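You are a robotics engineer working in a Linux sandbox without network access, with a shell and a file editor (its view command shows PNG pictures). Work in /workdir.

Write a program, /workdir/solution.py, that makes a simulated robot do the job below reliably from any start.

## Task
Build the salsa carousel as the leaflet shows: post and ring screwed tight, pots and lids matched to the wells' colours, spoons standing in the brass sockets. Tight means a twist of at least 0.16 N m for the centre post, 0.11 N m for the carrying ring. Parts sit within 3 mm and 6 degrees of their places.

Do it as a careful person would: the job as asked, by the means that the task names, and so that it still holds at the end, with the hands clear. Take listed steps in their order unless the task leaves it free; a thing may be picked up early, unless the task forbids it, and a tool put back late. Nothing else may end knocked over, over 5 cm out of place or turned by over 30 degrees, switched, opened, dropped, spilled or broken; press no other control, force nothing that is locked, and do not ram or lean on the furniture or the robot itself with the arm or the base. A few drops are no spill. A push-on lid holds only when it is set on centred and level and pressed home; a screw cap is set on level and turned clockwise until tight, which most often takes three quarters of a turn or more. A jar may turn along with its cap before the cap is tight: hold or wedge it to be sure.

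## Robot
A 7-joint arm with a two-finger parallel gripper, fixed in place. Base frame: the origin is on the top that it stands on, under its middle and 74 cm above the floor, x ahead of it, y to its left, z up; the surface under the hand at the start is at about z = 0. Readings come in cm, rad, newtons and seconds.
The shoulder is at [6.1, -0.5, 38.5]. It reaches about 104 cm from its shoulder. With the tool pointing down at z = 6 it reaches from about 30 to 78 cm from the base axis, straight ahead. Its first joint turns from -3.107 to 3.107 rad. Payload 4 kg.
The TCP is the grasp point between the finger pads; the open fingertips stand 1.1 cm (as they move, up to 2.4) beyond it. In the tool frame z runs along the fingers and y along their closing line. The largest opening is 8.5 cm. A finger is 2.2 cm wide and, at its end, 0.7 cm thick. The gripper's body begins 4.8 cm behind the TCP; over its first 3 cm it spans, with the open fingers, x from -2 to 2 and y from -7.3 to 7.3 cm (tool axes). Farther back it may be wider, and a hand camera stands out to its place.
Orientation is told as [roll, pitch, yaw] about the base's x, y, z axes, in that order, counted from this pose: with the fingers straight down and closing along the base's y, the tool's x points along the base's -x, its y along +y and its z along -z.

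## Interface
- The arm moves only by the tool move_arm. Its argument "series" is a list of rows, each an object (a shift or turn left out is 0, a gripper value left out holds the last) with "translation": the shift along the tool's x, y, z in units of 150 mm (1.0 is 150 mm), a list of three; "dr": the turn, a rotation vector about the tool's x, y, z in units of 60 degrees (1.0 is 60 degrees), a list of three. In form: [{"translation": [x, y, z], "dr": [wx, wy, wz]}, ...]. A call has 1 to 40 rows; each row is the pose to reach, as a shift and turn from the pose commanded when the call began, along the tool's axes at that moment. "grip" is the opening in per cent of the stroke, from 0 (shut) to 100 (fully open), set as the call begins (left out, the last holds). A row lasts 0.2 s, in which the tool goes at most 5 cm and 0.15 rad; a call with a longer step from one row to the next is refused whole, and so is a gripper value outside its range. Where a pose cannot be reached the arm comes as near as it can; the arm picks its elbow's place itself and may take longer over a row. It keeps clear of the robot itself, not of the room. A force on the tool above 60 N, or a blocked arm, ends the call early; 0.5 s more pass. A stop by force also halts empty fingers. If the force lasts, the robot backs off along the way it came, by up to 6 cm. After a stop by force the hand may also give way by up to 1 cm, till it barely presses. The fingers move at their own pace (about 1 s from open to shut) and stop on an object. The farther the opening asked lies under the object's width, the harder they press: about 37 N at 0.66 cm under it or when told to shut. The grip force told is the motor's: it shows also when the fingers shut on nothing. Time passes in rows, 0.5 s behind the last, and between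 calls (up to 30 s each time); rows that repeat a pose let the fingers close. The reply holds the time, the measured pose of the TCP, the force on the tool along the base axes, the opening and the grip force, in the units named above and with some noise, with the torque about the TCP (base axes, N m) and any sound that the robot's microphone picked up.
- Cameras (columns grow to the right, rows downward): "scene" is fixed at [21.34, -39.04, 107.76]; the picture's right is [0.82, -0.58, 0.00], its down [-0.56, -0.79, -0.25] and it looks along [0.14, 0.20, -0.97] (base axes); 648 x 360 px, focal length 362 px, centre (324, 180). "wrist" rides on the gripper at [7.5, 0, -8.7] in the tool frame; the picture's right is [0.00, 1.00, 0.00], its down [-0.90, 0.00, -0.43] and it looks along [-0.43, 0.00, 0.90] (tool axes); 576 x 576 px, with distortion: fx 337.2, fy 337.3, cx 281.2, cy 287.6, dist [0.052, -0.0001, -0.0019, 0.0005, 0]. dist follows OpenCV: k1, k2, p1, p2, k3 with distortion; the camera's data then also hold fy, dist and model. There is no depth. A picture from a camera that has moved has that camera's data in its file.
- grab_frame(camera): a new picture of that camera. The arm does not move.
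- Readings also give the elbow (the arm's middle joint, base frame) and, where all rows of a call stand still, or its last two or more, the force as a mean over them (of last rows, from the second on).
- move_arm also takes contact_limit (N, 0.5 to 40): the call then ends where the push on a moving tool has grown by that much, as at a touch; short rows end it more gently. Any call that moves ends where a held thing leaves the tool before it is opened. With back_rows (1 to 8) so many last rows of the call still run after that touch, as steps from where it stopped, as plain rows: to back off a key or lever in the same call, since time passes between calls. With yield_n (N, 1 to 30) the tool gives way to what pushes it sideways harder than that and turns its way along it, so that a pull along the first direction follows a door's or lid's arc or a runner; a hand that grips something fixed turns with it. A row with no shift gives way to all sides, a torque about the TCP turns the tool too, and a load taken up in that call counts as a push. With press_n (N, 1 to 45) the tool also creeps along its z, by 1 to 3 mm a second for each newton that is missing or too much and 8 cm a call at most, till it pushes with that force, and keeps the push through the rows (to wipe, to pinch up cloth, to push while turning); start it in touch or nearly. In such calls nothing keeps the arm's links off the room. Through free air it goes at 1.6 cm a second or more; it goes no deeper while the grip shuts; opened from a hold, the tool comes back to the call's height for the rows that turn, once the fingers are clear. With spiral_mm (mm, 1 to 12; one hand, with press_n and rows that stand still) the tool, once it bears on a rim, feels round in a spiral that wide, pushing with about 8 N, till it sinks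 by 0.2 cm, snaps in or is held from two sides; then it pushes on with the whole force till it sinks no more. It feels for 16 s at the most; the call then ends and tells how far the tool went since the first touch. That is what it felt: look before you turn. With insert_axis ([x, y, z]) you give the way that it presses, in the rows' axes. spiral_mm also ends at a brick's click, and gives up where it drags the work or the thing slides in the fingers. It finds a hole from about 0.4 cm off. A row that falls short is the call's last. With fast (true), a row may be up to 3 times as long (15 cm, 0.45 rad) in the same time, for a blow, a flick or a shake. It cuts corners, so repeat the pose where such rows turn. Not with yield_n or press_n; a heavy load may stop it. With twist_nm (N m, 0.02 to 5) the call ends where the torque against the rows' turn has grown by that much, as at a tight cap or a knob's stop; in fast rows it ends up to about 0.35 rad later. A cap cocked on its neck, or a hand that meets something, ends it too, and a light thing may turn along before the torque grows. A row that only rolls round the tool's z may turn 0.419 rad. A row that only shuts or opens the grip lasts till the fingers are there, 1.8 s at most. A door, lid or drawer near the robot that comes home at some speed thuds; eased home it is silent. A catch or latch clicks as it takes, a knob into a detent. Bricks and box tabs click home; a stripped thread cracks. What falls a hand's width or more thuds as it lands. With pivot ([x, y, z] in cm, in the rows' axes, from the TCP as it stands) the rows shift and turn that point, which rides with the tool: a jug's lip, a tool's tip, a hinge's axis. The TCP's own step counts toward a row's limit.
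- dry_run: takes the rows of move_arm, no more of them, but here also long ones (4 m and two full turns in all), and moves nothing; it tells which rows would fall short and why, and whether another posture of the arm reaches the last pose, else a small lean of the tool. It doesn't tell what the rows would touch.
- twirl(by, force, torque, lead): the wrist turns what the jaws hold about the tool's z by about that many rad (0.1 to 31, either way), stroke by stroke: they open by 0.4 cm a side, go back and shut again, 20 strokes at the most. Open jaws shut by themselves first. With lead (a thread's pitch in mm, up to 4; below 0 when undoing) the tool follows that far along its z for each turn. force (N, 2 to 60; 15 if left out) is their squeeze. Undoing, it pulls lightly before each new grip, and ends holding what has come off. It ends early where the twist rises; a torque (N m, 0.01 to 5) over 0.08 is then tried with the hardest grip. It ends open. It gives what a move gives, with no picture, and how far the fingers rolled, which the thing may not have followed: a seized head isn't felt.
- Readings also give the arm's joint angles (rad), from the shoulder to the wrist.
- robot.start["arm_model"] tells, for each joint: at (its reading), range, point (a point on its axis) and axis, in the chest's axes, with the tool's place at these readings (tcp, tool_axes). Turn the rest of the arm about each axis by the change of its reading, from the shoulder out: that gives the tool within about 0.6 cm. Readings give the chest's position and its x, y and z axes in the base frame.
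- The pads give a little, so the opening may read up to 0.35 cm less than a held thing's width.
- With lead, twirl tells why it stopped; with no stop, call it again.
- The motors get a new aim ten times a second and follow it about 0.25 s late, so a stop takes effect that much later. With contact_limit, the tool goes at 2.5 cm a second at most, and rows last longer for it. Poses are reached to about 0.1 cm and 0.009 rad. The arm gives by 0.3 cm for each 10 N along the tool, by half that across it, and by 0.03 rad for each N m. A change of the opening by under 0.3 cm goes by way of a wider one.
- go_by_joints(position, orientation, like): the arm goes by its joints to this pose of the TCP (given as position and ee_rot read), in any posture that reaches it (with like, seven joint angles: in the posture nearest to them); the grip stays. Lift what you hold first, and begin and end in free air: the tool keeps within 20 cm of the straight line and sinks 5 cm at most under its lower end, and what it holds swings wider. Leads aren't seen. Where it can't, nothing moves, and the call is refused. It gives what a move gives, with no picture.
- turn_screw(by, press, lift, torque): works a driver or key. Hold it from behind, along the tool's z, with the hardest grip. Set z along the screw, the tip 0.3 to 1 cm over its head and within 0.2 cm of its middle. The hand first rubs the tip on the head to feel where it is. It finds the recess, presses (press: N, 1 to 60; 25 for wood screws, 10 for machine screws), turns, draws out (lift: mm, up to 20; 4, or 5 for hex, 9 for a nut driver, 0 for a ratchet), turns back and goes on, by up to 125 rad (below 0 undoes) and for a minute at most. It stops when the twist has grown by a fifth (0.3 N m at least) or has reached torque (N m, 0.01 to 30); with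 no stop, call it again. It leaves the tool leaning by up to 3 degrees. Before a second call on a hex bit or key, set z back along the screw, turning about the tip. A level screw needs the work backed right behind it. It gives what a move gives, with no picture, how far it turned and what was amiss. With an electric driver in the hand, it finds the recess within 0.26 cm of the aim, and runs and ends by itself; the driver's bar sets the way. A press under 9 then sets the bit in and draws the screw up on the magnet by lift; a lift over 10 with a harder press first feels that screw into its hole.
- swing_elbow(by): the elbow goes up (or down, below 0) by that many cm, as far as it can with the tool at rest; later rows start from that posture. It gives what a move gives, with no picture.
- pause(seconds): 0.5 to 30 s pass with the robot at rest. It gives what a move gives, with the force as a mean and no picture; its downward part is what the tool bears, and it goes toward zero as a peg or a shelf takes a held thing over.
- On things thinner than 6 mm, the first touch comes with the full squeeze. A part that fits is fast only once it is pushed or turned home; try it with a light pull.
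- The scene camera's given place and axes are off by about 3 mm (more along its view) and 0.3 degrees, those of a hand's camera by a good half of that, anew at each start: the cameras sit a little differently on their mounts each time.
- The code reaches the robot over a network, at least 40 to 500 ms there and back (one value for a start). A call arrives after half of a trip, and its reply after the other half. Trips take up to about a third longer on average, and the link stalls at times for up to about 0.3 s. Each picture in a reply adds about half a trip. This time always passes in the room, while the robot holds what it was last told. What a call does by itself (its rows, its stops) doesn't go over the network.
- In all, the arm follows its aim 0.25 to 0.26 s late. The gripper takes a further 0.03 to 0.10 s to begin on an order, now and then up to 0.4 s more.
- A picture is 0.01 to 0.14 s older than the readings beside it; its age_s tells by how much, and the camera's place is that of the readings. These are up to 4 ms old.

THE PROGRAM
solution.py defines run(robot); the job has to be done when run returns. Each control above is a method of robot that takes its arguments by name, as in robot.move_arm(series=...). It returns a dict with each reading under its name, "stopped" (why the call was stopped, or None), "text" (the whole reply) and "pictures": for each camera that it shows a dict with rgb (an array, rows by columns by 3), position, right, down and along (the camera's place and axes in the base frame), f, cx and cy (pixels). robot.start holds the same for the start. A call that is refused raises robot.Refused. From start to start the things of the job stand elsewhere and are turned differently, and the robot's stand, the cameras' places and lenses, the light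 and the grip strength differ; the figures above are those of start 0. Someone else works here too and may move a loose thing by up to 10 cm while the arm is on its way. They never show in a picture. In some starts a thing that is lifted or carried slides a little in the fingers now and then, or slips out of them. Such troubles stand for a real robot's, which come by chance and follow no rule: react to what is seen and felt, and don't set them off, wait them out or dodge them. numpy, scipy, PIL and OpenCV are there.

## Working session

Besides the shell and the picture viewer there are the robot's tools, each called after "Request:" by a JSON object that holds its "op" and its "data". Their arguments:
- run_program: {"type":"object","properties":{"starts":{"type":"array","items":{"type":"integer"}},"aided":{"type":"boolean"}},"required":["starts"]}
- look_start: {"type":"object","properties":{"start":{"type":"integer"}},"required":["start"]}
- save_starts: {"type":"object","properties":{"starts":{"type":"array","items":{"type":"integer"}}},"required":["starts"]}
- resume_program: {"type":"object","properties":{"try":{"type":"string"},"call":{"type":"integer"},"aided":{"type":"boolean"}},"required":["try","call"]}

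Start 0 reads:
clock: 0.0
position: [52.53, -14.03, 28.06]
ee_rot: [0.0, -0.002, 0.0]
ft_force: [-0.3, 0.5, -0.6]
wrist_torque: [-0.04, -0.01, 0.0]
gripper_width: 8.53
grasp_force: 0.0
joint angles: [0.168, 0.609, 0.745, 1.583, -0.443, 1.124, -2.459]
elbow: [30.33, 3.28, 72.8]
chest position: [-0.0, 0.01, 38.5]
chest axes: [[1.0, -0.0002, 0.0], [0.0002, 1.0, 0.0], [0.0, 0.0, 1.0]]
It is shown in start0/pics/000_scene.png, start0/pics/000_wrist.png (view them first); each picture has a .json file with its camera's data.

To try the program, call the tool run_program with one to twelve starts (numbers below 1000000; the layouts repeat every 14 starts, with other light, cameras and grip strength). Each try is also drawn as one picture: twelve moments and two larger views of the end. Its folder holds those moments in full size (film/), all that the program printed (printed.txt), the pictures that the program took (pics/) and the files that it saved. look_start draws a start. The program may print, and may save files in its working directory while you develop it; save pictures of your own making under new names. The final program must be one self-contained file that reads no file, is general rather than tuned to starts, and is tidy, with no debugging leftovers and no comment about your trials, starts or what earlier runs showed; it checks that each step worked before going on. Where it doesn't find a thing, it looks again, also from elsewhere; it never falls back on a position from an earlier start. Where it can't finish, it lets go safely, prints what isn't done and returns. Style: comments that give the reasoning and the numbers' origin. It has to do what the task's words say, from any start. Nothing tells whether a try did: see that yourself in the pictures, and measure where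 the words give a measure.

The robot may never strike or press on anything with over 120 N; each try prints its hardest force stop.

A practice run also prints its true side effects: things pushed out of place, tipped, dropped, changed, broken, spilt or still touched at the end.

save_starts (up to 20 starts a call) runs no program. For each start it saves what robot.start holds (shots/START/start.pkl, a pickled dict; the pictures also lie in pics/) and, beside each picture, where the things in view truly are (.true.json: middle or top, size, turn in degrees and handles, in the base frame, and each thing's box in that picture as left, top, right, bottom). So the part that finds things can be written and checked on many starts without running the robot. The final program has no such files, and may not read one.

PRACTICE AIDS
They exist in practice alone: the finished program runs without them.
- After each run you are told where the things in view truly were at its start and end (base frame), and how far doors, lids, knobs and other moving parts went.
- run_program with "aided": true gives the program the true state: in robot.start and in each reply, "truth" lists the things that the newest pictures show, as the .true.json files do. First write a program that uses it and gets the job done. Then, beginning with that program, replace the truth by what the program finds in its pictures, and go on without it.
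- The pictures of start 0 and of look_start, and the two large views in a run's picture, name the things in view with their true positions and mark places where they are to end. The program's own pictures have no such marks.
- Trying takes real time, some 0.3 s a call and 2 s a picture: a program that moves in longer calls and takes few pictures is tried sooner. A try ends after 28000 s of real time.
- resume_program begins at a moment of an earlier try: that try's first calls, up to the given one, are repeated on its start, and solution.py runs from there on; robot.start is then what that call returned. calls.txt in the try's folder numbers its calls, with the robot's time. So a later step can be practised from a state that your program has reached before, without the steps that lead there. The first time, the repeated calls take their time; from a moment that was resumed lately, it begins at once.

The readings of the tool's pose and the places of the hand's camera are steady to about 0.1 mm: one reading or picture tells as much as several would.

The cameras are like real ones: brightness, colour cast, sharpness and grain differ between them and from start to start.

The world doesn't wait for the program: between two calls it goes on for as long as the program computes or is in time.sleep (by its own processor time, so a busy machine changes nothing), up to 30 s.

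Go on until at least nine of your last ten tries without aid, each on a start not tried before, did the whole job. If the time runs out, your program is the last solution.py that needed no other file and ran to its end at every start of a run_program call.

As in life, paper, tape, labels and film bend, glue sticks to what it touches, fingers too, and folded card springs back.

```bash
cd /workdir; ls -laR . | head -50; cat start0/pics/*.json; nproc; free -g; python3 -c "import numpy, scipy, cv2, PIL; print(numpy.__version__, scipy.__version__, cv2.__version__, PIL.__version__)"; pip list 2>/dev/null
```

```text
.:
total 16
drwxr-xr-x  4 agent agent 4096 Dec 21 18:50 .
drwxr-xr-x 22 root  root  4096 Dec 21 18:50 ..
drwxr-xr-x  2 agent agent 4096 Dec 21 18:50 pics
drwxr-xr-x  3 agent agent 4096 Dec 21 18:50 start0

./pics:
total 8
drwxr-xr-x 2 agent agent 4096 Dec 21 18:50 .
drwxr-xr-x 4 agent agent 4096 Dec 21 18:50 ..

./start0:
total 12
drwxr-xr-x 3 agent agent 4096 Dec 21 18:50 .
drwxr-xr-x 4 agent agent 4096 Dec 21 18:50 ..
drwxr-xr-x 2 agent agent 4096 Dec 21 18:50 pics

./start0/pics:
total 776
drwxr-xr-x 2 agent agent   4096 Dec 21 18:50 .
drwxr-xr-x 3 agent agent   4096 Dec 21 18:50 ..
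-rw-r--r-- 1 agent agent    196 Jan  1  1970 000_scene.json
-rw-r--r-- 1 agent agent 344021 Jan  1  1970 000_scene.png
-rw-r--r-- 1 agent agent    272 Jan  1  1970 000_wrist.json
-rw-r--r-- 1 agent agent 432813 Jan  1  1970 000_wrist.png
{"position": [21.34, -39.04, 107.76], "right": [0.8165, -0.5773, 0.0], "down": [-0.5589, -0.7904, -0.2509], "along": [0.1449, 0.2049, -0.968], "f": 361.7, "cx": 324.0, "cy": 180.0, "age_s": 0.034}{"position": [45.01, -14.0, 36.84], "right": [0.0014, 1.0, -0.0008], "down": [0.9021, -0.0009, 0.4317], "along": [0.4317, -0.0013, -0.9021], "f": 337.2, "cx": 281.2, "cy": 287.6, "fy": 337.3, "dist": [0.052, -0.0001, -0.0019, 0.0005, 0], "model": "radial", "age_s": 0.046}2
               total        used        free      shared  buff/cache   available
Mem:               3           0           3           0           0           3
Swap:              0           0           0
2.3.5 1.16.1 4.12.0 12.3.0
```

View /workdir/start0/pics/000_scene.png

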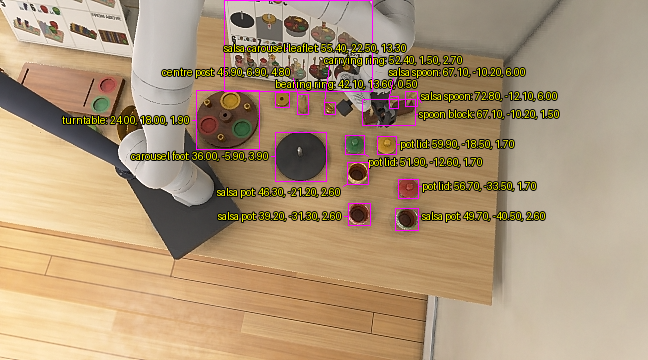

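View /workdir/start0/pics/000_wrist.png

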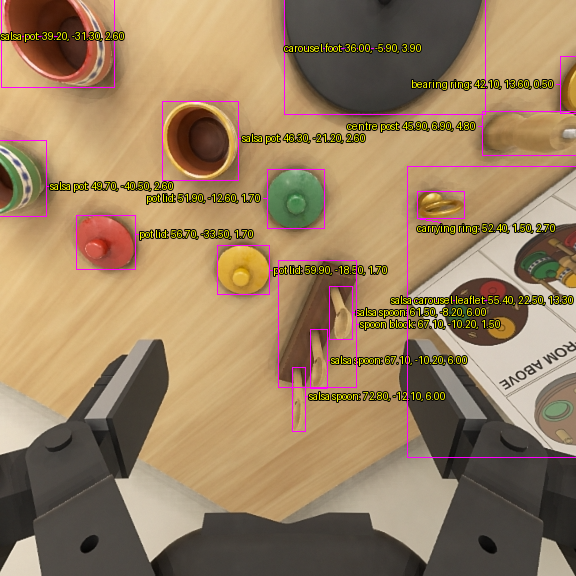

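Request:
{"op": "save_starts", "data": {"starts": [0,1,2,3,4,5,6,7,8,9,10,11,12,13]}}

```text
shots/0: start.pkl, pics/000_scene.true.json, pics/000_wrist.true.json
shots/1: start.pkl, pics/000_scene.true.json, pics/000_wrist.true.json
shots/2: start.pkl, pics/000_scene.true.json, pics/000_wrist.true.json
shots/3: start.pkl, pics/000_scene.true.json, pics/000_wrist.true.json
shots/4: start.pkl, pics/000_scene.true.json, pics/000_wrist.true.json
shots/5: start.pkl, pics/000_scene.true.json, pics/000_wrist.true.json
shots/6: start.pkl, pics/000_scene.true.json, pics/000_wrist.true.json
shots/7: start.pkl, pics/000_scene.true.json, pics/000_wrist.true.json
shots/8: start.pkl, pics/000_scene.true.json, pics/000_wrist.true.json
shots/9: start.pkl, pics/000_scene.true.json, pics/000_wrist.true.json
shots/10: start.pkl, pics/000_scene.true.json, pics/000_wrist.true.json
shots/11: start.pkl, pics/000_scene.true.json, pics/000_wrist.true.json
shots/12: start.pkl, pics/000_scene.true.json, pics/000_wrist.true.json
shots/13: start.pkl, pics/000_scene.true.json, pics/000_wrist.true.json
```

```bash
cd /workdir; ls -R shots/0; cat shots/0/pics/000_scene.true.json; echo; cat shots/0/pics/000_wrist.true.json; python3 -c "
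import pickle
s=pickle.load(open('shots/0/start.pkl','rb'))
for k,v in s.items():
    if k=='pictures':
        for c,p in v.items():
            print(c,{a:(b if a!='rgb' else b.shape) for a,b in p.items()})
    else: print(k,':',v)
"
```

```text
shots/0:
pics
start.pkl

shots/0/pics:
000_scene.json
000_scene.png
000_scene.true.json
000_wrist.json
000_wrist.png
000_wrist.true.json
{"time_s": 0.0, "things": [{"name": "carousel foot", "centre": [36.0, -5.9, 3.9], "size": [16.0, 16.0, 7.8], "yaw": -35.0, "tilt": 0, "foot_top_z": [0.0, 7.8], "box": [275, 132, 326, 181]}, {"name": "bearing ring", "centre": [42.1, 13.6, 0.5], "size": [4.8, 4.8, 1.0], "yaw": 63.0, "tilt": 0, "foot_top_z": [0.0, 1.0], "box": [275, 92, 289, 107]}, {"name": "turntable", "centre": [24.0, 18.0, 1.9], "size": [19.4, 19.4, 3.8], "yaw": -42.0, "tilt": 0, "foot_top_z": [0.0, 3.8], "box": [196, 90, 259, 149]}, {"name": "salsa pot", "centre": [39.2, -31.3, 2.6], "size": [6.0, 5.8, 5.2], "yaw": 49.0, "tilt": 0, "foot_top_z": [0.0, 5.2], "box": [348, 203, 370, 225]}, {"name": "pot lid", "centre": [56.7, -33.5, 1.7], "size": [6.0, 6.0, 3.4], "yaw": 63.0, "tilt": 0, "foot_top_z": [0.0, 3.4], "box": [398, 179, 418, 198]}, {"name": "salsa spoon", "centre": [61.5, -8.2, 6.0], "size": [2.8, 1.0, 10.8], "yaw": -19.0, "tilt": 0, "foot_top_z": [0.6, 11.4]}, {"name": "salsa pot", "centre": [49.7, -40.5, 2.6], "size": [6.0, 5.8, 5.2], "yaw": 15.0, "tilt": 0, "foot_top_z": [0.0, 5.2], "box": [395, 208, 418, 230]}, {"name": "pot lid", "centre": [51.9, -12.6, 1.7], "size": [6.0, 6.0, 3.4], "yaw": 27.0, "tilt": 0, "foot_top_z": [0.0, 3.4], "box": [345, 135, 364, 154]}, {"name": "salsa spoon", "centre": [67.1, -10.2, 6.0], "size": [2.8, 1.0, 10.8], "yaw": -19.0, "tilt": 0, "foot_top_z": [0.6, 11.4], "box": [389, 96, 398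, 108]}, {"name": "salsa pot", "centre": [46.3, -21.2, 2.6], "size": [6.0, 5.8, 5.2], "yaw": 41.0, "tilt": 0, "foot_top_z": [0.0, 5.2], "box": [347, 162, 368, 184]}, {"name": "pot lid", "centre": [59.9, -18.5, 1.7], "size": [6.0, 6.0, 3.4], "yaw": 50.0, "tilt": 0, "foot_top_z": [0.0, 3.4], "box": [377, 136, 396, 154]}, {"name": "salsa spoon", "centre": [72.8, -12.1, 6.0], "size": [2.8, 1.0, 10.8], "yaw": -19.0, "tilt": 0, "foot_top_z": [0.6, 11.4], "box": [405, 91, 417, 106]}, {"name": "centre post", "centre": [45.9, 6.9, 4.8], "size": [3.0, 3.0, 9.5], "yaw": 49.0, "tilt": 0, "foot_top_z": [0.0, 9.5], "box": [297, 94, 308, 114]}, {"name": "carrying ring", "centre": [52.4, 1.5, 2.7], "size": [4.2, 2.2, 5.4], "yaw": -74.0, "tilt": 0, "foot_top_z": [0.0, 5.4], "box": [324, 102, 335, 114]}, {"name": "spoon block", "centre": [67.1, -10.2, 1.5], "size": [16.0, 3.6, 3.0], "yaw": -19.0, "tilt": 0, "foot_top_z": [0.0, 3.0], "box": [362, 99, 415, 125]}, {"name": "salsa carousel leaflet", "centre": [55.4, 22.5, 13.3], "size": [42.0, 19.3, 26.5], "yaw": -45.0, "tilt": 0, "foot_top_z": [0.0, 26.5], "box": [224, 0, 372, 91]}]}
{"time_s": 0.0, "things": [{"name": "carousel foot", "centre": [36.0, -5.9, 3.9], "size": [16.0, 16.0, 7.8], "yaw": -35.0, "tilt": 0, "foot_top_z": [0.0, 7.8], "box": [284, -15, 485, 114]}, {"name": "bearing ring", "centre": [42.1, 13.6, 0.5], "size": [4.8, 4.8, 1.0], "yaw": 63.0, "tilt": 0, "foot_top_z": [0.0, 1.0], "box": [560, 56, 585, 113]}, {"name": "turntable", "centre": [24.0, 18.0, 1.9], "size": [19.4, 19.4, 3.8], "yaw": -42.0, "tilt": 0, "foot_top_z": [0.0, 3.8]}, {"name": "salsa pot", "centre": [39.2, -31.3, 2.6], "size": [6.0, 5.8, 5.2], "yaw": 49.0, "tilt": 0, "foot_top_z": [0.0, 5.2], "box": [1, -19, 114, 87]}, {"name": "pot lid", "centre": [56.7, -33.5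, 1.7], "size": [6.0, 6.0, 3.4], "yaw": 63.0, "tilt": 0, "foot_top_z": [0.0, 3.4], "box": [76, 215, 135, 269]}, {"name": "salsa spoon", "centre": [61.5, -8.2, 6.0], "size": [2.8, 1.0, 10.8], "yaw": -19.0, "tilt": 0, "foot_top_z": [0.6, 11.4], "box": [329, 286, 352, 339]}, {"name": "salsa pot", "centre": [49.7, -40.5, 2.6], "size": [6.0, 5.8, 5.2], "yaw": 15.0, "tilt": 0, "foot_top_z": [0.0, 5.2], "box": [-18, 140, 46, 216]}, {"name": "pot lid", "centre": [51.9, -12.6, 1.7], "size": [6.0, 6.0, 3.4], "yaw": 27.0, "tilt": 0, "foot_top_z": [0.0, 3.4], "box": [267, 169, 324, 228]}, {"name": "salsa spoon", "centre": [67.1, -10.2, 6.0], "size": [2.8, 1.0, 10.8], "yaw": -19.0, "tilt": 0, "foot_top_z": [0.6, 11.4], "box": [310, 329, 327, 388]}, {"name": "salsa pot", "centre": [46.3, -21.2, 2.6], "size": [6.0, 5.8, 5.2], "yaw": 41.0, "tilt": 0, "foot_top_z": [0.0, 5.2], "box": [162, 101, 238, 180]}, {"name": "pot lid", "centre": [59.9, -18.5, 1.7], "size": [6.0, 6.0, 3.4], "yaw": 50.0, "tilt": 0, "foot_top_z": [0.0, 3.4], "box": [217, 245, 269, 294]}, {"name": "salsa spoon", "centre": [72.8, -12.1, 6.0], "size": [2.8, 1.0, 10.8], "yaw": -19.0, "tilt": 0, "foot_top_z": [0.6, 11.4], "box": [292, 367, 305, 431]}, {"name": "centre post", "centre": [45.9, 6.9, 4.8], "size": [3.0, 3.0, 9.5], "yaw": 49.0, "tilt": 0, "foot_top_z": [0.0, 9.5], "box": [482, 111, 582, 155]}, {"name": "carrying ring", "centre": [52.4, 1.5, 2.7], "size": [4.2, 2.2, 5.4], "yaw": -74.0, "tilt": 0, "foot_top_z": [0.0, 5.4], "box": [417, 191, 464, 218]}, {"name": "spoon block", "centre": [67.1, -10.2, 1.5], "size": [16.0, 3.6, 3.0], "yaw": -19.0, "tilt": 0, "foot_top_z": [0.0, 3.0], "box": [278, 260, 356, 387]}, {"name": "salsa carousel leaflet", "centre": [55.4, 22.5, 13.3], "size": [42.0, 19.3, 26.5], "yaw": -45.0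, "tilt": 0, "foot_top_z": [0.0, 26.5], "box": [407, 166, 581, 457]}]}stopped : None
text : clock: 0.0
position: [52.53, -14.03, 28.06]
ee_rot: [0.0, -0.002, 0.0]
ft_force: [-0.3, 0.5, -0.6]
wrist_torque: [-0.04, -0.01, 0.0]
gripper_width: 8.53
grasp_force: 0.0
joint angles: [0.168, 0.609, 0.745, 1.583, -0.443, 1.124, -2.459]
elbow: [30.33, 3.28, 72.8]
chest position: [-0.0, 0.01, 38.5]
chest axes: [[1.0, -0.0002, 0.0], [0.0002, 1.0, 0.0], [0.0, 0.0, 1.0]]
clock : 0.0
position : [52.53, -14.03, 28.06]
ee_rot : [0.0, -0.002, 0.0]
ft_force : [-0.3, 0.5, -0.6]
wrist_torque : [-0.04, -0.01, 0.0]
gripper_width : 8.53
grasp_force : 0.0
joint angles : [0.168, 0.609, 0.745, 1.583, -0.443, 1.124, -2.459]
elbow : [30.33, 3.28, 72.8]
chest position : [-0.0, 0.01, 38.5]
chest axes : [[1.0, -0.0002, 0.0], [0.0002, 1.0, 0.0], [0.0, 0.0, 1.0]]
scene {'position': array([ 21.34, -39.04, 107.76]), 'right': array([ 0.8165, -0.5773,  0.    ]), 'down': array([-0.5589, -0.7904, -0.2509]), 'along': array([ 0.1449,  0.2049, -0.968 ]), 'f': 361.7, 'cx': 324.0, 'cy': 180.0, 'age_s': 0.034, 'rgb': (360, 648, 3)}
wrist {'position': array([ 45.01, -14.  ,  36.84]), 'right': array([ 1.4e-03,  1.0e+00, -8.0e-04]), 'down': array([ 9.021e-01, -9.000e-04,  4.317e-01]), 'along': array([ 0.4317, -0.0013, -0.9021]), 'f': 337.2, 'cx': 281.2, 'cy': 287.6, 'fy': 337.3, 'dist': array([ 0.052 , -0.0001, -0.0019,  0.0005,  0.    ]), 'model': 'radial', 'age_s': 0.046, 'rgb': (576, 576, 3)}
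arm_model : {'at': [0.16668, 0.60842, 0.74473, 1.58319, -0.44384, 1.12469, -2.45865], 'range': [[-3.05433, 3.05433], [-2.19911, 2.19911], [-3.05433, 3.05433], [0.03491, 2.53073], [-3.05433, 3.05433], [-2.04204, 2.04204], [-3.05433, 3.05433]], 'point': [[6.0, 0.0, -12.83], [6.09, -0.53, 0.0], [18.05, 0.84, 17.27], [30.18, 3.35, 34.28], [45.05, -7.99, 25.07], [52.48, -14.01, 20.51], [52.51, -14.01, 3.76]], 'axis': [[0.0, 0.0, 1.0], [-0.166, 0.9861, 0.0], [-0.5636, -0.0949, -0.8206], [0.4265, 0.8173, -0.3874], [-0.7004, 0.5694, 0.4303], [0.6309, 0.7758, 0.0003], [-0.0012, 0.0006, 1.0]], 'slides': [False, False, False, False, False, False, False], 'tcp': [52.53, -14.02, -10.44], 'tool_axes': [[-1.0, -0.0001, -0.0012], [-0.0001, 1.0, -0.0006], [0.0012, -0.0006, -1.0]]}
```

```bash
cd /workdir; mkdir -p dev; cat > dev/montage.py <<'E'
import pickle, numpy as np, cv2, json
ims=[]
W=[]
for i in range(14):
    s=pickle.load(open(f'shots/{i}/start.pkl','rb'))
    sc=s['pictures']['scene']; w=s['pictures']['wrist']
    print(i,s['position'],s['ee_rot'],s['joint angles'],sc['position'],sc['along'],sc['f'],sc['rgb'].shape,w['f'],w['cx'],w['cy'],w['dist'])
    ims.append(sc['rgb'][:,:,::-1]); W.append(w['rgb'][:,:,::-1])
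    t=json.load(open(f'shots/{i}/pics/000_scene.true.json'))['things']
    for x in t: print('    ',x['name'],x['centre'],x['size'],x['yaw'],x['foot_top_z'])
for k in range(0,14,6):
    a=ims[k:k+6]
    while len(a)<6: a.append(np.zeros_like(a[0]))
    cv2.imwrite(f'dev/scene_m{k}.png',np.vstack([np.hstack(a[j:j+2]) for j in (0,2,4)]))
    a=W[k:k+6]
    while len(a)<6: a.append(np.zeros_like(a[0]))
    cv2.imwrite(f'dev/wrist_m{k}.png',np.vstack([np.hstack(a[j:j+3]) for j in (0,3)]))
E
python3 dev/montage.py
```

```text
0 [52.53, -14.03, 28.06] [0.0, -0.002, 0.0] [0.168, 0.609, 0.745, 1.583, -0.443, 1.124, -2.459] [ 21.34 -39.04 107.76] [ 0.1449  0.2049 -0.968 ] 361.7 (360, 648, 3) 337.2 281.2 287.6 [ 0.052  -0.0001 -0.0019  0.0005  0.    ]
     carousel foot [36.0, -5.9, 3.9] [16.0, 16.0, 7.8] -35.0 [0.0, 7.8]
     bearing ring [42.1, 13.6, 0.5] [4.8, 4.8, 1.0] 63.0 [0.0, 1.0]
     turntable [24.0, 18.0, 1.9] [19.4, 19.4, 3.8] -42.0 [0.0, 3.8]
     salsa pot [39.2, -31.3, 2.6] [6.0, 5.8, 5.2] 49.0 [0.0, 5.2]
     pot lid [56.7, -33.5, 1.7] [6.0, 6.0, 3.4] 63.0 [0.0, 3.4]
     salsa spoon [61.5, -8.2, 6.0] [2.8, 1.0, 10.8] -19.0 [0.6, 11.4]
     salsa pot [49.7, -40.5, 2.6] [6.0, 5.8, 5.2] 15.0 [0.0, 5.2]
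     pot lid [51.9, -12.6, 1.7] [6.0, 6.0, 3.4] 27.0 [0.0, 3.4]
     salsa spoon [67.1, -10.2, 6.0] [2.8, 1.0, 10.8] -19.0 [0.6, 11.4]
     salsa pot [46.3, -21.2, 2.6] [6.0, 5.8, 5.2] 41.0 [0.0, 5.2]
     pot lid [59.9, -18.5, 1.7] [6.0, 6.0, 3.4] 50.0 [0.0, 3.4]
     salsa spoon [72.8, -12.1, 6.0] [2.8, 1.0, 10.8] -19.0 [0.6, 11.4]
     centre post [45.9, 6.9, 4.8] [3.0, 3.0, 9.5] 49.0 [0.0, 9.5]
     carrying ring [52.4, 1.5, 2.7] [4.2, 2.2, 5.4] -74.0 [0.0, 5.4]
     spoon block [67.1, -10.2, 1.5] [16.0, 3.6, 3.0] -19.0 [0.0, 3.0]
     salsa carousel leaflet [55.4, 22.5, 13.3] [42.0, 19.3, 26.5] -45.0 [0.0, 26.5]
1 [35.41, 37.96, 34.1] [0.0, 0.0, 0.0] [0.836, 0.464, -0.113, 1.471, 0.054, 1.21, 2.187] [ 43.26   0.27 108.98] [-0.0244  0.1584 -0.9871] 398.5 (360, 648, 3) 337.2 281.2 287.6 [ 0.052  -0.0001 -0.0019  0.0005  0.    ]
     carousel foot [29.5, 24.9, 3.9] [16.0, 16.0, 7.8] -1.0 [0.0, 7.8]
     bearing ring [20.2, 39.5, 0.5] [4.8, 4.8, 1.0] 80.0 [0.0, 1.0]
     turntable [4.2, 32.6, 1.9] [19.4, 19.4, 3.8] 6.0 [0.0, 3.8]
     salsa pot [55.7, 18.6, 2.6] [6.0, 5.8, 5.2] 74.0 [0.0, 5.2]
     pot lid [64.8, 29.2, 1.7] [6.0, 6.0, 3.4] 92.0 [0.0, 3.4]
     salsa spoon [45.1, 36.8, 6.0] [2.8, 1.0, 10.8] 3.0 [0.6, 11.4]
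     salsa pot [66.1, 15.9, 2.6] [6.0, 5.8, 5.2] 88.0 [0.0, 5.2]
     pot lid [44.6, 29.1, 1.7] [6.0, 6.0, 3.4] 98.0 [0.0, 3.4]
     salsa spoon [51.1, 37.1, 6.0] [2.8, 1.0, 10.8] 3.0 [0.6, 11.4]
     salsa pot [44.6, 19.0, 2.6] [6.0, 5.8, 5.2] 53.0 [0.0, 5.2]
     pot lid [56.3, 28.4, 1.7] [6.0, 6.0, 3.4] 80.0 [0.0, 3.4]
     salsa spoon [57.1, 37.4, 6.0] [2.8, 1.0, 10.8] 3.0 [0.6, 11.4]
     centre post [30.1, 41.4, 4.8] [3.0, 3.0, 9.5] 66.0 [0.0, 9.5]
     carrying ring [38.1, 42.3, 2.7] [4.2, 2.2, 5.4] 5.0 [0.0, 5.4]
     salsa carousel leaflet [32.5, 55.6, 13.3] [42.0, 19.3, 26.5] 2.0 [0.0, 26.5]
     spoon block [51.1, 37.1, 1.5] [16.0, 3.6, 3.0] 3.0 [0.0, 3.0]
2 [17.0, 44.96, 30.68] [0.0, 0.0, 0.0] [1.26, 0.459, -0.101, 1.597, 0.051, 1.087, 1.77] [ 42.79 -17.   108.67] [-0.0448  0.3073 -0.9506] 421.4 (360, 648, 3) 337.2 281.2 287.6 [ 0.052  -0.0001 -0.0019  0.0005  0.    ]
     carousel foot [31.6, 23.9, 3.9] [16.0, 16.0, 7.8] -6.0 [0.0, 7.8]
     bearing ring [19.7, 40.9, 0.5] [4.8, 4.8, 1.0] 88.0 [0.0, 1.0]
     turntable [4.3, 30.2, 1.9] [19.4, 19.4, 3.8] -8.0 [0.0, 3.8]
     salsa pot [49.9, 9.3, 2.6] [6.0, 5.8, 5.2] 93.0 [0.0, 5.2]
     pot lid [68.7, 28.6, 1.7] [6.0, 6.0, 3.4] 118.0 [0.0, 3.4]
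     salsa spoon [47.7, 37.8, 6.0] [2.8, 1.0, 10.8] 8.0 [0.6, 11.4]
     salsa pot [61.5, 10.4, 2.6] [6.0, 5.8, 5.2] 69.0 [0.0, 5.2]
     pot lid [45.9, 28.0, 1.7] [6.0, 6.0, 3.4] 93.0 [0.0, 3.4]
     salsa spoon [53.6, 38.6, 6.0] [2.8, 1.0, 10.8] 8.0 [0.6, 11.4]
     salsa pot [35.1, 7.3, 2.6] [6.0, 5.8, 5.2] 117.0 [0.0, 5.2]
     pot lid [46.3, 19.3, 1.7] [6.0, 6.0, 3.4] 81.0 [0.0, 3.4]
     salsa spoon [59.6, 39.5, 6.0] [2.8, 1.0, 10.8] 8.0 [0.6, 11.4]
     centre post [28.6, 39.4, 4.8] [3.0, 3.0, 9.5] 117.0 [0.0, 9.5]
     carrying ring [40.9, 39.9, 2.7] [4.2, 2.2, 5.4] 1.0 [0.0, 5.4]
     salsa carousel leaflet [34.6, 55.5, 13.3] [42.0, 19.3, 26.5] 1.0 [0.0, 26.5]
     taco shell [-17.0, 39.5, 3.1] [3.6, 13.6, 6.1] 0.0 [0.0, 6.1]
3 [26.35, 48.13, 28.99] [0.0, 0.0, 0.0] [1.105, 0.606, -0.105, 1.403, 0.066, 1.136, 1.922] [ 35.86  -7.1  106.95] [ 0.0639  0.2825 -0.9571] 494.5 (360, 648, 3) 337.2 281.2 287.6 [ 0.052  -0.0001 -0.0019  0.0005  0.    ]
     carousel foot [29.0, 24.2, 3.9] [16.0, 16.0, 7.8] 4.0 [0.0, 7.8]
     bearing ring [19.2, 38.4, 0.5] [4.8, 4.8, 1.0] 101.0 [0.0, 1.0]
     turntable [4.2, 31.5, 1.9] [19.4, 19.4, 3.8] -6.0 [0.0, 3.8]
     salsa pot [54.2, 16.3, 2.6] [6.0, 5.8, 5.2] 125.0 [0.0, 5.2]
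     pot lid [63.9, 23.4, 1.7] [6.0, 6.0, 3.4] 65.0 [0.0, 3.4]
     salsa spoon [47.1, 38.9, 6.0] [2.8, 1.0, 10.8] -4.0 [0.6, 11.4]
     salsa pot [64.5, 13.6, 2.6] [6.0, 5.8, 5.2] 109.0 [0.0, 5.2]
     pot lid [46.1, 29.5, 1.7] [6.0, 6.0, 3.4] 81.0 [0.0, 3.4]
     salsa spoon [53.1, 38.5, 6.0] [2.8, 1.0, 10.8] -4.0 [0.6, 11.4]
     salsa pot [42.3, 18.4, 2.6] [6.0, 5.8, 5.2] 95.0 [0.0, 5.2]
     pot lid [54.5, 29.5, 1.7] [6.0, 6.0, 3.4] 90.0 [0.0, 3.4]
     salsa spoon [59.0, 38.1, 6.0] [2.8, 1.0, 10.8] -4.0 [0.6, 11.4]
     centre post [30.1, 39.4, 4.8] [3.0, 3.0, 9.5] 77.0 [0.0, 9.5]
     carrying ring [39.4, 39.1, 2.7] [4.2, 2.2, 5.4] 25.0 [0.0, 5.4]
     salsa carousel leaflet [32.6, 55.0, 13.3] [42.0, 19.3, 26.5] 0.0 [0.0, 26.5]
     spoon block [53.1, 38.5, 1.5] [16.0, 3.6, 3.0] -4.0 [0.0, 3.0]
4 [54.37, 0.52, 31.62] [0.001, -0.002, 0.002] [-0.539, 0.679, -0.958, 1.491, 0.567, 1.267, 2.658] [ 11.64   0.31 103.17] [ 0.2825  0.2374 -0.9294] 494.5 (360, 648, 3) 337.2 281.2 287.6 [ 0.052  -0.0001 -0.0019  0.0005  0.    ]
     carousel foot [30.2, 26.6, 3.9] [16.0, 16.0, 7.8] 17.0 [0.0, 7.8]
     bearing ring [19.1, 41.1, 0.5] [4.8, 4.8, 1.0] 83.0 [0.0, 1.0]
     turntable [4.9, 27.8, 1.9] [19.4, 19.4, 3.8] 2.0 [0.0, 3.8]
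     salsa pot [55.5, 18.3, 2.6] [6.0, 5.8, 5.2] 61.0 [0.0, 5.2]
     pot lid [65.5, 35.0, 1.7] [6.0, 6.0, 3.4] 70.0 [0.0, 3.4]
     salsa spoon [45.8, 38.1, 6.0] [2.8, 1.0, 10.8] 8.0 [0.6, 11.4]
     salsa pot [65.4, 21.0, 2.6] [6.0, 5.8, 5.2] 95.0 [0.0, 5.2]
     pot lid [46.0, 27.9, 1.7] [6.0, 6.0, 3.4] 83.0 [0.0, 3.4]
     salsa spoon [51.8, 39.0, 6.0] [2.8, 1.0, 10.8] 8.0 [0.6, 11.4]
     salsa pot [45.6, 19.2, 2.6] [6.0, 5.8, 5.2] 76.0 [0.0, 5.2]
     pot lid [54.3, 30.7, 1.7] [6.0, 6.0, 3.4] 87.0 [0.0, 3.4]
     salsa spoon [57.7, 39.9, 6.0] [2.8, 1.0, 10.8] 8.0 [0.6, 11.4]
     centre post [29.6, 41.6, 4.8] [3.0, 3.0, 9.5] 97.0 [0.0, 9.5]
     carrying ring [37.0, 40.7, 2.7] [4.2, 2.2, 5.4] -7.0 [0.0, 5.4]
5 [48.42, 24.57, 35.31] [0.002, 0.0, 0.0] [0.26, 0.511, -0.428, 1.401, 0.213, 1.274, 2.442] [ 82.32 -26.55  89.25] [-0.444   0.4707 -0.7624] 478.0 (360, 648, 3) 337.2 281.2 287.6 [ 0.052  -0.0001 -0.0019  0.0005  0.    ]
     carousel foot [29.0, 24.6, 3.9] [16.0, 16.0, 7.8] 3.0 [0.0, 7.8]
     bearing ring [19.5, 41.3, 0.5] [4.8, 4.8, 1.0] 85.0 [0.0, 1.0]
     turntable [4.2, 29.6, 1.9] [19.4, 19.4, 3.8] 7.0 [0.0, 3.8]
     salsa pot [50.8, 6.9, 2.6] [6.0, 5.8, 5.2] 99.0 [0.0, 5.2]
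     pot lid [69.0, 29.4, 1.7] [6.0, 6.0, 3.4] 79.0 [0.0, 3.4]
     salsa spoon [52.2, 37.9, 6.0] [2.8, 1.0, 10.8] 17.0 [0.6, 11.4]
     salsa pot [54.4, 20.5, 2.6] [6.0, 5.8, 5.2] 104.0 [0.0, 5.2]
     pot lid [42.6, 23.1, 1.7] [6.0, 6.0, 3.4] 88.0 [0.0, 3.4]
     salsa spoon [58.0, 39.7, 6.0] [2.8, 1.0, 10.8] 17.0 [0.6, 11.4]
     salsa pot [36.7, 10.0, 2.6] [6.0, 5.8, 5.2] 80.0 [0.0, 5.2]
     pot lid [52.1, 29.6, 1.7] [6.0, 6.0, 3.4] 109.0 [0.0, 3.4]
     salsa spoon [63.7, 41.4, 6.0] [2.8, 1.0, 10.8] 17.0 [0.6, 11.4]
     centre post [26.2, 38.2, 4.8] [3.0, 3.0, 9.5] 59.0 [0.0, 9.5]
     carrying ring [45.8, 37.8, 2.7] [4.2, 2.2, 5.4] -21.0 [0.0, 5.4]
     spoon block [58.0, 39.7, 1.5] [16.0, 3.6, 3.0] 17.0 [0.0, 3.0]
6 [54.33, 4.34, 34.61] [0.0, 0.0, 0.0] [-0.508, 0.716, -1.115, 1.422, 0.641, 1.396, 2.527] [ 21.94   1.53 110.07] [ 0.0823  0.1981 -0.9767] 392.2 (360, 648, 3) 337.2 281.2 287.6 [ 0.052  -0.0001 -0.0019  0.0005  0.    ]
     carousel foot [30.5, 23.5, 3.9] [16.0, 16.0, 7.8] 3.0 [0.0, 7.8]
     bearing ring [19.6, 37.5, 0.5] [4.8, 4.8, 1.0] 112.0 [0.0, 1.0]
     turntable [3.0, 28.2, 1.9] [19.4, 19.4, 3.8] 0.0 [0.0, 3.8]
     salsa pot [55.2, 14.0, 2.6] [6.0, 5.8, 5.2] 65.0 [0.0, 5.2]
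     pot lid [68.4, 31.5, 1.7] [6.0, 6.0, 3.4] 88.0 [0.0, 3.4]
     salsa spoon [48.3, 38.0, 6.0] [2.8, 1.0, 10.8] 10.0 [0.6, 11.4]
     salsa pot [65.5, 20.5, 2.6] [6.0, 5.8, 5.2] 74.0 [0.0, 5.2]
     pot lid [45.8, 22.1, 1.7] [6.0, 6.0, 3.4] 93.0 [0.0, 3.4]
     salsa spoon [54.2, 39.0, 6.0] [2.8, 1.0, 10.8] 10.0 [0.6, 11.4]
     salsa pot [33.5, 9.4, 2.6] [6.0, 5.8, 5.2] 105.0 [0.0, 5.2]
     pot lid [55.4, 27.5, 1.7] [6.0, 6.0, 3.4] 90.0 [0.0, 3.4]
     salsa spoon [60.2, 40.1, 6.0] [2.8, 1.0, 10.8] 10.0 [0.6, 11.4]
     centre post [18.2, 26.9, 4.8] [3.0, 3.0, 9.5] 85.0 [0.0, 9.5]
     carrying ring [39.3, 36.2, 2.7] [4.2, 2.2, 5.4] -27.0 [0.0, 5.4]
7 [16.75, 39.15, 25.58] [0.0, 0.0, 0.0] [1.171, 0.421, -0.173, 1.868, 0.093, 0.862, 1.752] [ 41.16 -10.74 109.89] [-0.0387  0.2678 -0.9627] 445.6 (360, 648, 3) 337.2 281.2 287.6 [ 0.052  -0.0001 -0.0019  0.0005  0.    ]
     carousel foot [28.5, 25.0, 3.9] [16.0, 16.0, 7.8] -5.0 [0.0, 7.8]
     bearing ring [21.6, 39.8, 0.5] [4.8, 4.8, 1.0] 94.0 [0.0, 1.0]
     turntable [2.9, 31.4, 1.9] [19.4, 19.4, 3.8] 20.0 [0.0, 3.8]
     salsa pot [52.6, 13.3, 2.6] [6.0, 5.8, 5.2] 86.0 [0.0, 5.2]
     pot lid [67.1, 34.4, 1.7] [6.0, 6.0, 3.4] 100.0 [0.0, 3.4]
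     salsa spoon [45.7, 40.4, 6.0] [2.8, 1.0, 10.8] 2.0 [0.6, 11.4]
     salsa pot [63.3, 17.9, 2.6] [6.0, 5.8, 5.2] 121.0 [0.0, 5.2]
     pot lid [45.4, 29.6, 1.7] [6.0, 6.0, 3.4] 85.0 [0.0, 3.4]
     salsa spoon [51.7, 40.6, 6.0] [2.8, 1.0, 10.8] 2.0 [0.6, 11.4]
     salsa pot [44.4, 14.7, 2.6] [6.0, 5.8, 5.2] 105.0 [0.0, 5.2]
     pot lid [57.8, 32.3, 1.7] [6.0, 6.0, 3.4] 89.0 [0.0, 3.4]
     salsa spoon [57.7, 40.9, 6.0] [2.8, 1.0, 10.8] 2.0 [0.6, 11.4]
     centre post [29.3, 41.4, 4.8] [3.0, 3.0, 9.5] 98.0 [0.0, 9.5]
     carrying ring [38.9, 39.7, 2.7] [4.2, 2.2, 5.4] -2.0 [0.0, 5.4]
     salsa carousel leaflet [37.2, 55.3, 13.3] [42.0, 19.3, 26.5] 0.0 [0.0, 26.5]
     taco shell [-17.0, 39.5, 3.1] [3.6, 13.6, 6.1] 0.0 [0.0, 6.1]
8 [54.02, -5.8, 28.81] [0.0, 0.0, 0.002] [0.354, 0.6, 0.77, 1.578, -0.447, 1.147, -2.627] [ 46.55  -0.3  110.44] [-0.0247  0.1681 -0.9855] 398.5 (360, 648, 3) 337.2 281.2 287.6 [ 0.052  -0.0001 -0.0019  0.0005  0.    ]
     carousel foot [29.4, 23.8, 3.9] [16.0, 16.0, 7.8] 3.0 [0.0, 7.8]
     bearing ring [19.0, 38.6, 0.5] [4.8, 4.8, 1.0] 103.0 [0.0, 1.0]
     turntable [2.3, 32.0, 1.9] [19.4, 19.4, 3.8] 5.0 [0.0, 3.8]
     salsa pot [54.2, 14.5, 2.6] [6.0, 5.8, 5.2] 107.0 [0.0, 5.2]
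     pot lid [64.0, 37.9, 1.7] [6.0, 6.0, 3.4] 103.0 [0.0, 3.4]
     salsa spoon [40.9, 36.9, 6.0] [2.8, 1.0, 10.8] 6.0 [0.6, 11.4]
     salsa pot [64.0, 17.9, 2.6] [6.0, 5.8, 5.2] 103.0 [0.0, 5.2]
     pot lid [45.9, 27.0, 1.7] [6.0, 6.0, 3.4] 99.0 [0.0, 3.4]
     salsa spoon [46.9, 37.6, 6.0] [2.8, 1.0, 10.8] 6.0 [0.6, 11.4]
     salsa pot [41.9, 8.8, 2.6] [6.0, 5.8, 5.2] 110.0 [0.0, 5.2]
     pot lid [58.9, 27.8, 1.7] [6.0, 6.0, 3.4] 104.0 [0.0, 3.4]
     salsa spoon [52.8, 38.3, 6.0] [2.8, 1.0, 10.8] 6.0 [0.6, 11.4]
     centre post [27.8, 41.8, 4.8] [3.0, 3.0, 9.5] 92.0 [0.0, 9.5]
     carrying ring [33.2, 37.6, 2.7] [4.2, 2.2, 5.4] -2.0 [0.0, 5.4]
9 [54.21, -3.35, 31.22] [0.0, 0.0, 0.002] [0.66, 0.869, 1.447, 1.548, -0.864, 1.491, -2.327] [22.  50.  56.3] [ 0.1795 -0.5656 -0.8049] 193.0 (360, 648, 3) 337.2 281.2 287.6 [ 0.052  -0.0001 -0.0019  0.0005  0.    ]
     carousel foot [29.5, 24.7, 3.9] [16.0, 16.0, 7.8] -6.0 [0.0, 7.8]
     bearing ring [21.5, 38.8, 0.5] [4.8, 4.8, 1.0] 99.0 [0.0, 1.0]
     turntable [4.9, 33.0, 1.9] [19.4, 19.4, 3.8] 5.0 [0.0, 3.8]
     salsa pot [53.1, 21.4, 2.6] [6.0, 5.8, 5.2] 82.0 [0.0, 5.2]
     pot lid [66.9, 27.9, 1.7] [6.0, 6.0, 3.4] 62.0 [0.0, 3.4]
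     salsa spoon [50.8, 39.0, 6.0] [2.8, 1.0, 10.8] 6.0 [0.6, 11.4]
     salsa pot [62.8, 11.6, 2.6] [6.0, 5.8, 5.2] 123.0 [0.0, 5.2]
     pot lid [44.8, 22.3, 1.7] [6.0, 6.0, 3.4] 99.0 [0.0, 3.4]
     salsa spoon [56.8, 39.6, 6.0] [2.8, 1.0, 10.8] 6.0 [0.6, 11.4]
     salsa pot [34.2, 8.5, 2.6] [6.0, 5.8, 5.2] 79.0 [0.0, 5.2]
     pot lid [49.1, 31.0, 1.7] [6.0, 6.0, 3.4] 84.0 [0.0, 3.4]
     salsa spoon [62.7, 40.3, 6.0] [2.8, 1.0, 10.8] 6.0 [0.6, 11.4]
     centre post [33.5, 42.9, 4.8] [3.0, 3.0, 9.5] 99.0 [0.0, 9.5]
     carrying ring [42.1, 39.1, 2.7] [4.2, 2.2, 5.4] -35.0 [0.0, 5.4]
10 [52.74, -3.32, 29.34] [0.0, 0.0, 0.0] [0.51, 0.611, 0.939, 1.627, -0.525, 1.176, -2.59] [ 49.13   0.42 113.41] [-0.0639  0.1288 -0.9896] 340.8 (360, 648, 3) 337.2 281.2 287.6 [ 0.052  -0.0001 -0.0019  0.0005  0.    ]
     carousel foot [32.0, 27.4, 3.9] [16.0, 16.0, 7.8] -3.0 [0.0, 7.8]
     bearing ring [20.3, 41.6, 0.5] [4.8, 4.8, 1.0] 90.0 [0.0, 1.0]
     turntable [2.6, 31.2, 1.9] [19.4, 19.4, 3.8] -18.0 [0.0, 3.8]
     salsa pot [46.7, 8.5, 2.6] [6.0, 5.8, 5.2] 100.0 [0.0, 5.2]
     pot lid [68.0, 33.4, 1.7] [6.0, 6.0, 3.4] 123.0 [0.0, 3.4]
     salsa spoon [47.5, 40.2, 6.0] [2.8, 1.0, 10.8] 9.0 [0.6, 11.4]
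     salsa pot [58.5, 18.1, 2.6] [6.0, 5.8, 5.2] 82.0 [0.0, 5.2]
     pot lid [45.3, 31.8, 1.7] [6.0, 6.0, 3.4] 84.0 [0.0, 3.4]
     salsa spoon [53.5, 41.2, 6.0] [2.8, 1.0, 10.8] 9.0 [0.6, 11.4]
     salsa pot [49.6, 20.8, 2.6] [6.0, 5.8, 5.2] 74.0 [0.0, 5.2]
     pot lid [54.5, 32.2, 1.7] [6.0, 6.0, 3.4] 91.0 [0.0, 3.4]
     salsa spoon [59.4, 42.2, 6.0] [2.8, 1.0, 10.8] 9.0 [0.6, 11.4]
     centre post [18.4, 34.0, 4.8] [3.0, 3.0, 9.5] 77.0 [0.0, 9.5]
     carrying ring [39.3, 39.9, 2.7] [4.2, 2.2, 5.4] -5.0 [0.0, 5.4]
11 [54.19, 4.26, 35.99] [0.0, -0.002, 0.0] [-0.436, 0.613, -0.915, 1.401, 0.485, 1.36, 2.653] [ 16.48  -1.91 109.37] [ 0.1489  0.2858 -0.9466] 494.5 (360, 648, 3) 337.2 281.2 287.6 [ 0.052  -0.0001 -0.0019  0.0005  0.    ]
     carousel foot [29.2, 25.2, 3.9] [16.0, 16.0, 7.8] 20.0 [0.0, 7.8]
     bearing ring [19.9, 41.5, 0.5] [4.8, 4.8, 1.0] 90.0 [0.0, 1.0]
     turntable [4.1, 33.2, 1.9] [19.4, 19.4, 3.8] 6.0 [0.0, 3.8]
     salsa pot [54.9, 15.6, 2.6] [6.0, 5.8, 5.2] 70.0 [0.0, 5.2]
     pot lid [68.4, 31.4, 1.7] [6.0, 6.0, 3.4] 87.0 [0.0, 3.4]
     salsa spoon [52.8, 38.9, 6.0] [2.8, 1.0, 10.8] 9.0 [0.6, 11.4]
     salsa pot [63.6, 17.1, 2.6] [6.0, 5.8, 5.2] 95.0 [0.0, 5.2]
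     pot lid [45.7, 29.5, 1.7] [6.0, 6.0, 3.4] 89.0 [0.0, 3.4]
     salsa spoon [58.7, 39.8, 6.0] [2.8, 1.0, 10.8] 9.0 [0.6, 11.4]
     salsa pot [45.2, 19.5, 2.6] [6.0, 5.8, 5.2] 92.0 [0.0, 5.2]
     pot lid [58.4, 31.5, 1.7] [6.0, 6.0, 3.4] 103.0 [0.0, 3.4]
     salsa spoon [64.6, 40.8, 6.0] [2.8, 1.0, 10.8] 9.0 [0.6, 11.4]
     centre post [29.9, 40.2, 4.8] [3.0, 3.0, 9.5] 56.0 [0.0, 9.5]
     carrying ring [43.7, 37.8, 2.7] [4.2, 2.2, 5.4] 15.0 [0.0, 5.4]
12 [26.64, 38.63, 30.81] [0.0, 0.0, 0.0] [0.967, 0.41, -0.154, 1.679, 0.07, 1.058, 1.998] [ 38.37  -5.81 108.72] [-0.0151  0.1939 -0.9809] 386.2 (360, 648, 3) 337.2 281.2 287.6 [ 0.052  -0.0001 -0.0019  0.0005  0.    ]
     carousel foot [29.7, 26.2, 3.9] [16.0, 16.0, 7.8] -25.0 [0.0, 7.8]
     bearing ring [20.7, 41.8, 0.5] [4.8, 4.8, 1.0] 90.0 [0.0, 1.0]
     turntable [5.8, 32.2, 1.9] [19.4, 19.4, 3.8] 0.0 [0.0, 3.8]
     salsa pot [53.0, 16.0, 2.6] [6.0, 5.8, 5.2] 77.0 [0.0, 5.2]
     pot lid [63.1, 21.2, 1.7] [6.0, 6.0, 3.4] 93.0 [0.0, 3.4]
     salsa spoon [49.9, 37.9, 6.0] [2.8, 1.0, 10.8] 0.0 [0.6, 11.4]
     salsa pot [63.3, 8.4, 2.6] [6.0, 5.8, 5.2] 108.0 [0.0, 5.2]
     pot lid [45.3, 31.1, 1.7] [6.0, 6.0, 3.4] 88.0 [0.0, 3.4]
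     salsa spoon [55.9, 37.9, 6.0] [2.8, 1.0, 10.8] 0.0 [0.6, 11.4]
     salsa pot [35.1, 7.4, 2.6] [6.0, 5.8, 5.2] 107.0 [0.0, 5.2]
     pot lid [53.4, 29.0, 1.7] [6.0, 6.0, 3.4] 84.0 [0.0, 3.4]
     salsa spoon [61.9, 38.0, 6.0] [2.8, 1.0, 10.8] 0.0 [0.6, 11.4]
     centre post [27.5, 40.8, 4.8] [3.0, 3.0, 9.5] 88.0 [0.0, 9.5]
     carrying ring [35.5, 40.1, 2.7] [4.2, 2.2, 5.4] -3.0 [0.0, 5.4]
     salsa carousel leaflet [30.9, 56.2, 13.3] [42.0, 19.3, 26.5] 1.0 [0.0, 26.5]
     spoon block [55.9, 37.9, 1.5] [16.0, 3.6, 3.0] 0.0 [0.0, 3.0]
13 [28.69, 35.49, 28.99] [0.0, 0.0, 0.0] [0.916, 0.394, -0.113, 1.766, 0.052, 0.983, 2.093] [ 42.59  -2.13 110.71] [-0.0447  0.2155 -0.9755] 379.6 (360, 648, 3) 337.2 281.2 287.6 [ 0.052  -0.0001 -0.0019  0.0005  0.    ]
     carousel foot [27.9, 27.9, 3.9] [16.0, 16.0, 7.8] -5.0 [0.0, 7.8]
     bearing ring [21.1, 41.9, 0.5] [4.8, 4.8, 1.0] 93.0 [0.0, 1.0]
     turntable [3.2, 29.3, 1.9] [19.4, 19.4, 3.8] -6.0 [0.0, 3.8]
     salsa pot [46.6, 11.3, 2.6] [6.0, 5.8, 5.2] 102.0 [0.0, 5.2]
     pot lid [68.1, 30.6, 1.7] [6.0, 6.0, 3.4] 109.0 [0.0, 3.4]
     salsa spoon [48.7, 36.2, 6.0] [2.8, 1.0, 10.8] 13.0 [0.6, 11.4]
     salsa pot [62.7, 20.6, 2.6] [6.0, 5.8, 5.2] 125.0 [0.0, 5.2]
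     pot lid [41.7, 26.0, 1.7] [6.0, 6.0, 3.4] 91.0 [0.0, 3.4]
     salsa spoon [54.5, 37.6, 6.0] [2.8, 1.0, 10.8] 13.0 [0.6, 11.4]
     salsa pot [37.7, 9.5, 2.6] [6.0, 5.8, 5.2] 70.0 [0.0, 5.2]
     pot lid [52.5, 21.9, 1.7] [6.0, 6.0, 3.4] 123.0 [0.0, 3.4]
     salsa spoon [60.4, 38.9, 6.0] [2.8, 1.0, 10.8] 13.0 [0.6, 11.4]
     centre post [28.4, 42.0, 4.8] [3.0, 3.0, 9.5] 89.0 [0.0, 9.5]
     carrying ring [33.9, 42.8, 2.7] [4.2, 2.2, 5.4] -11.0 [0.0, 5.4]
     salsa carousel leaflet [24.5, 56.6, 13.3] [42.0, 19.3, 26.5] 0.0 [0.0, 26.5]
     spoon block [54.5, 37.6, 1.5] [16.0, 3.6, 3.0] 13.0 [0.0, 3.0]
```

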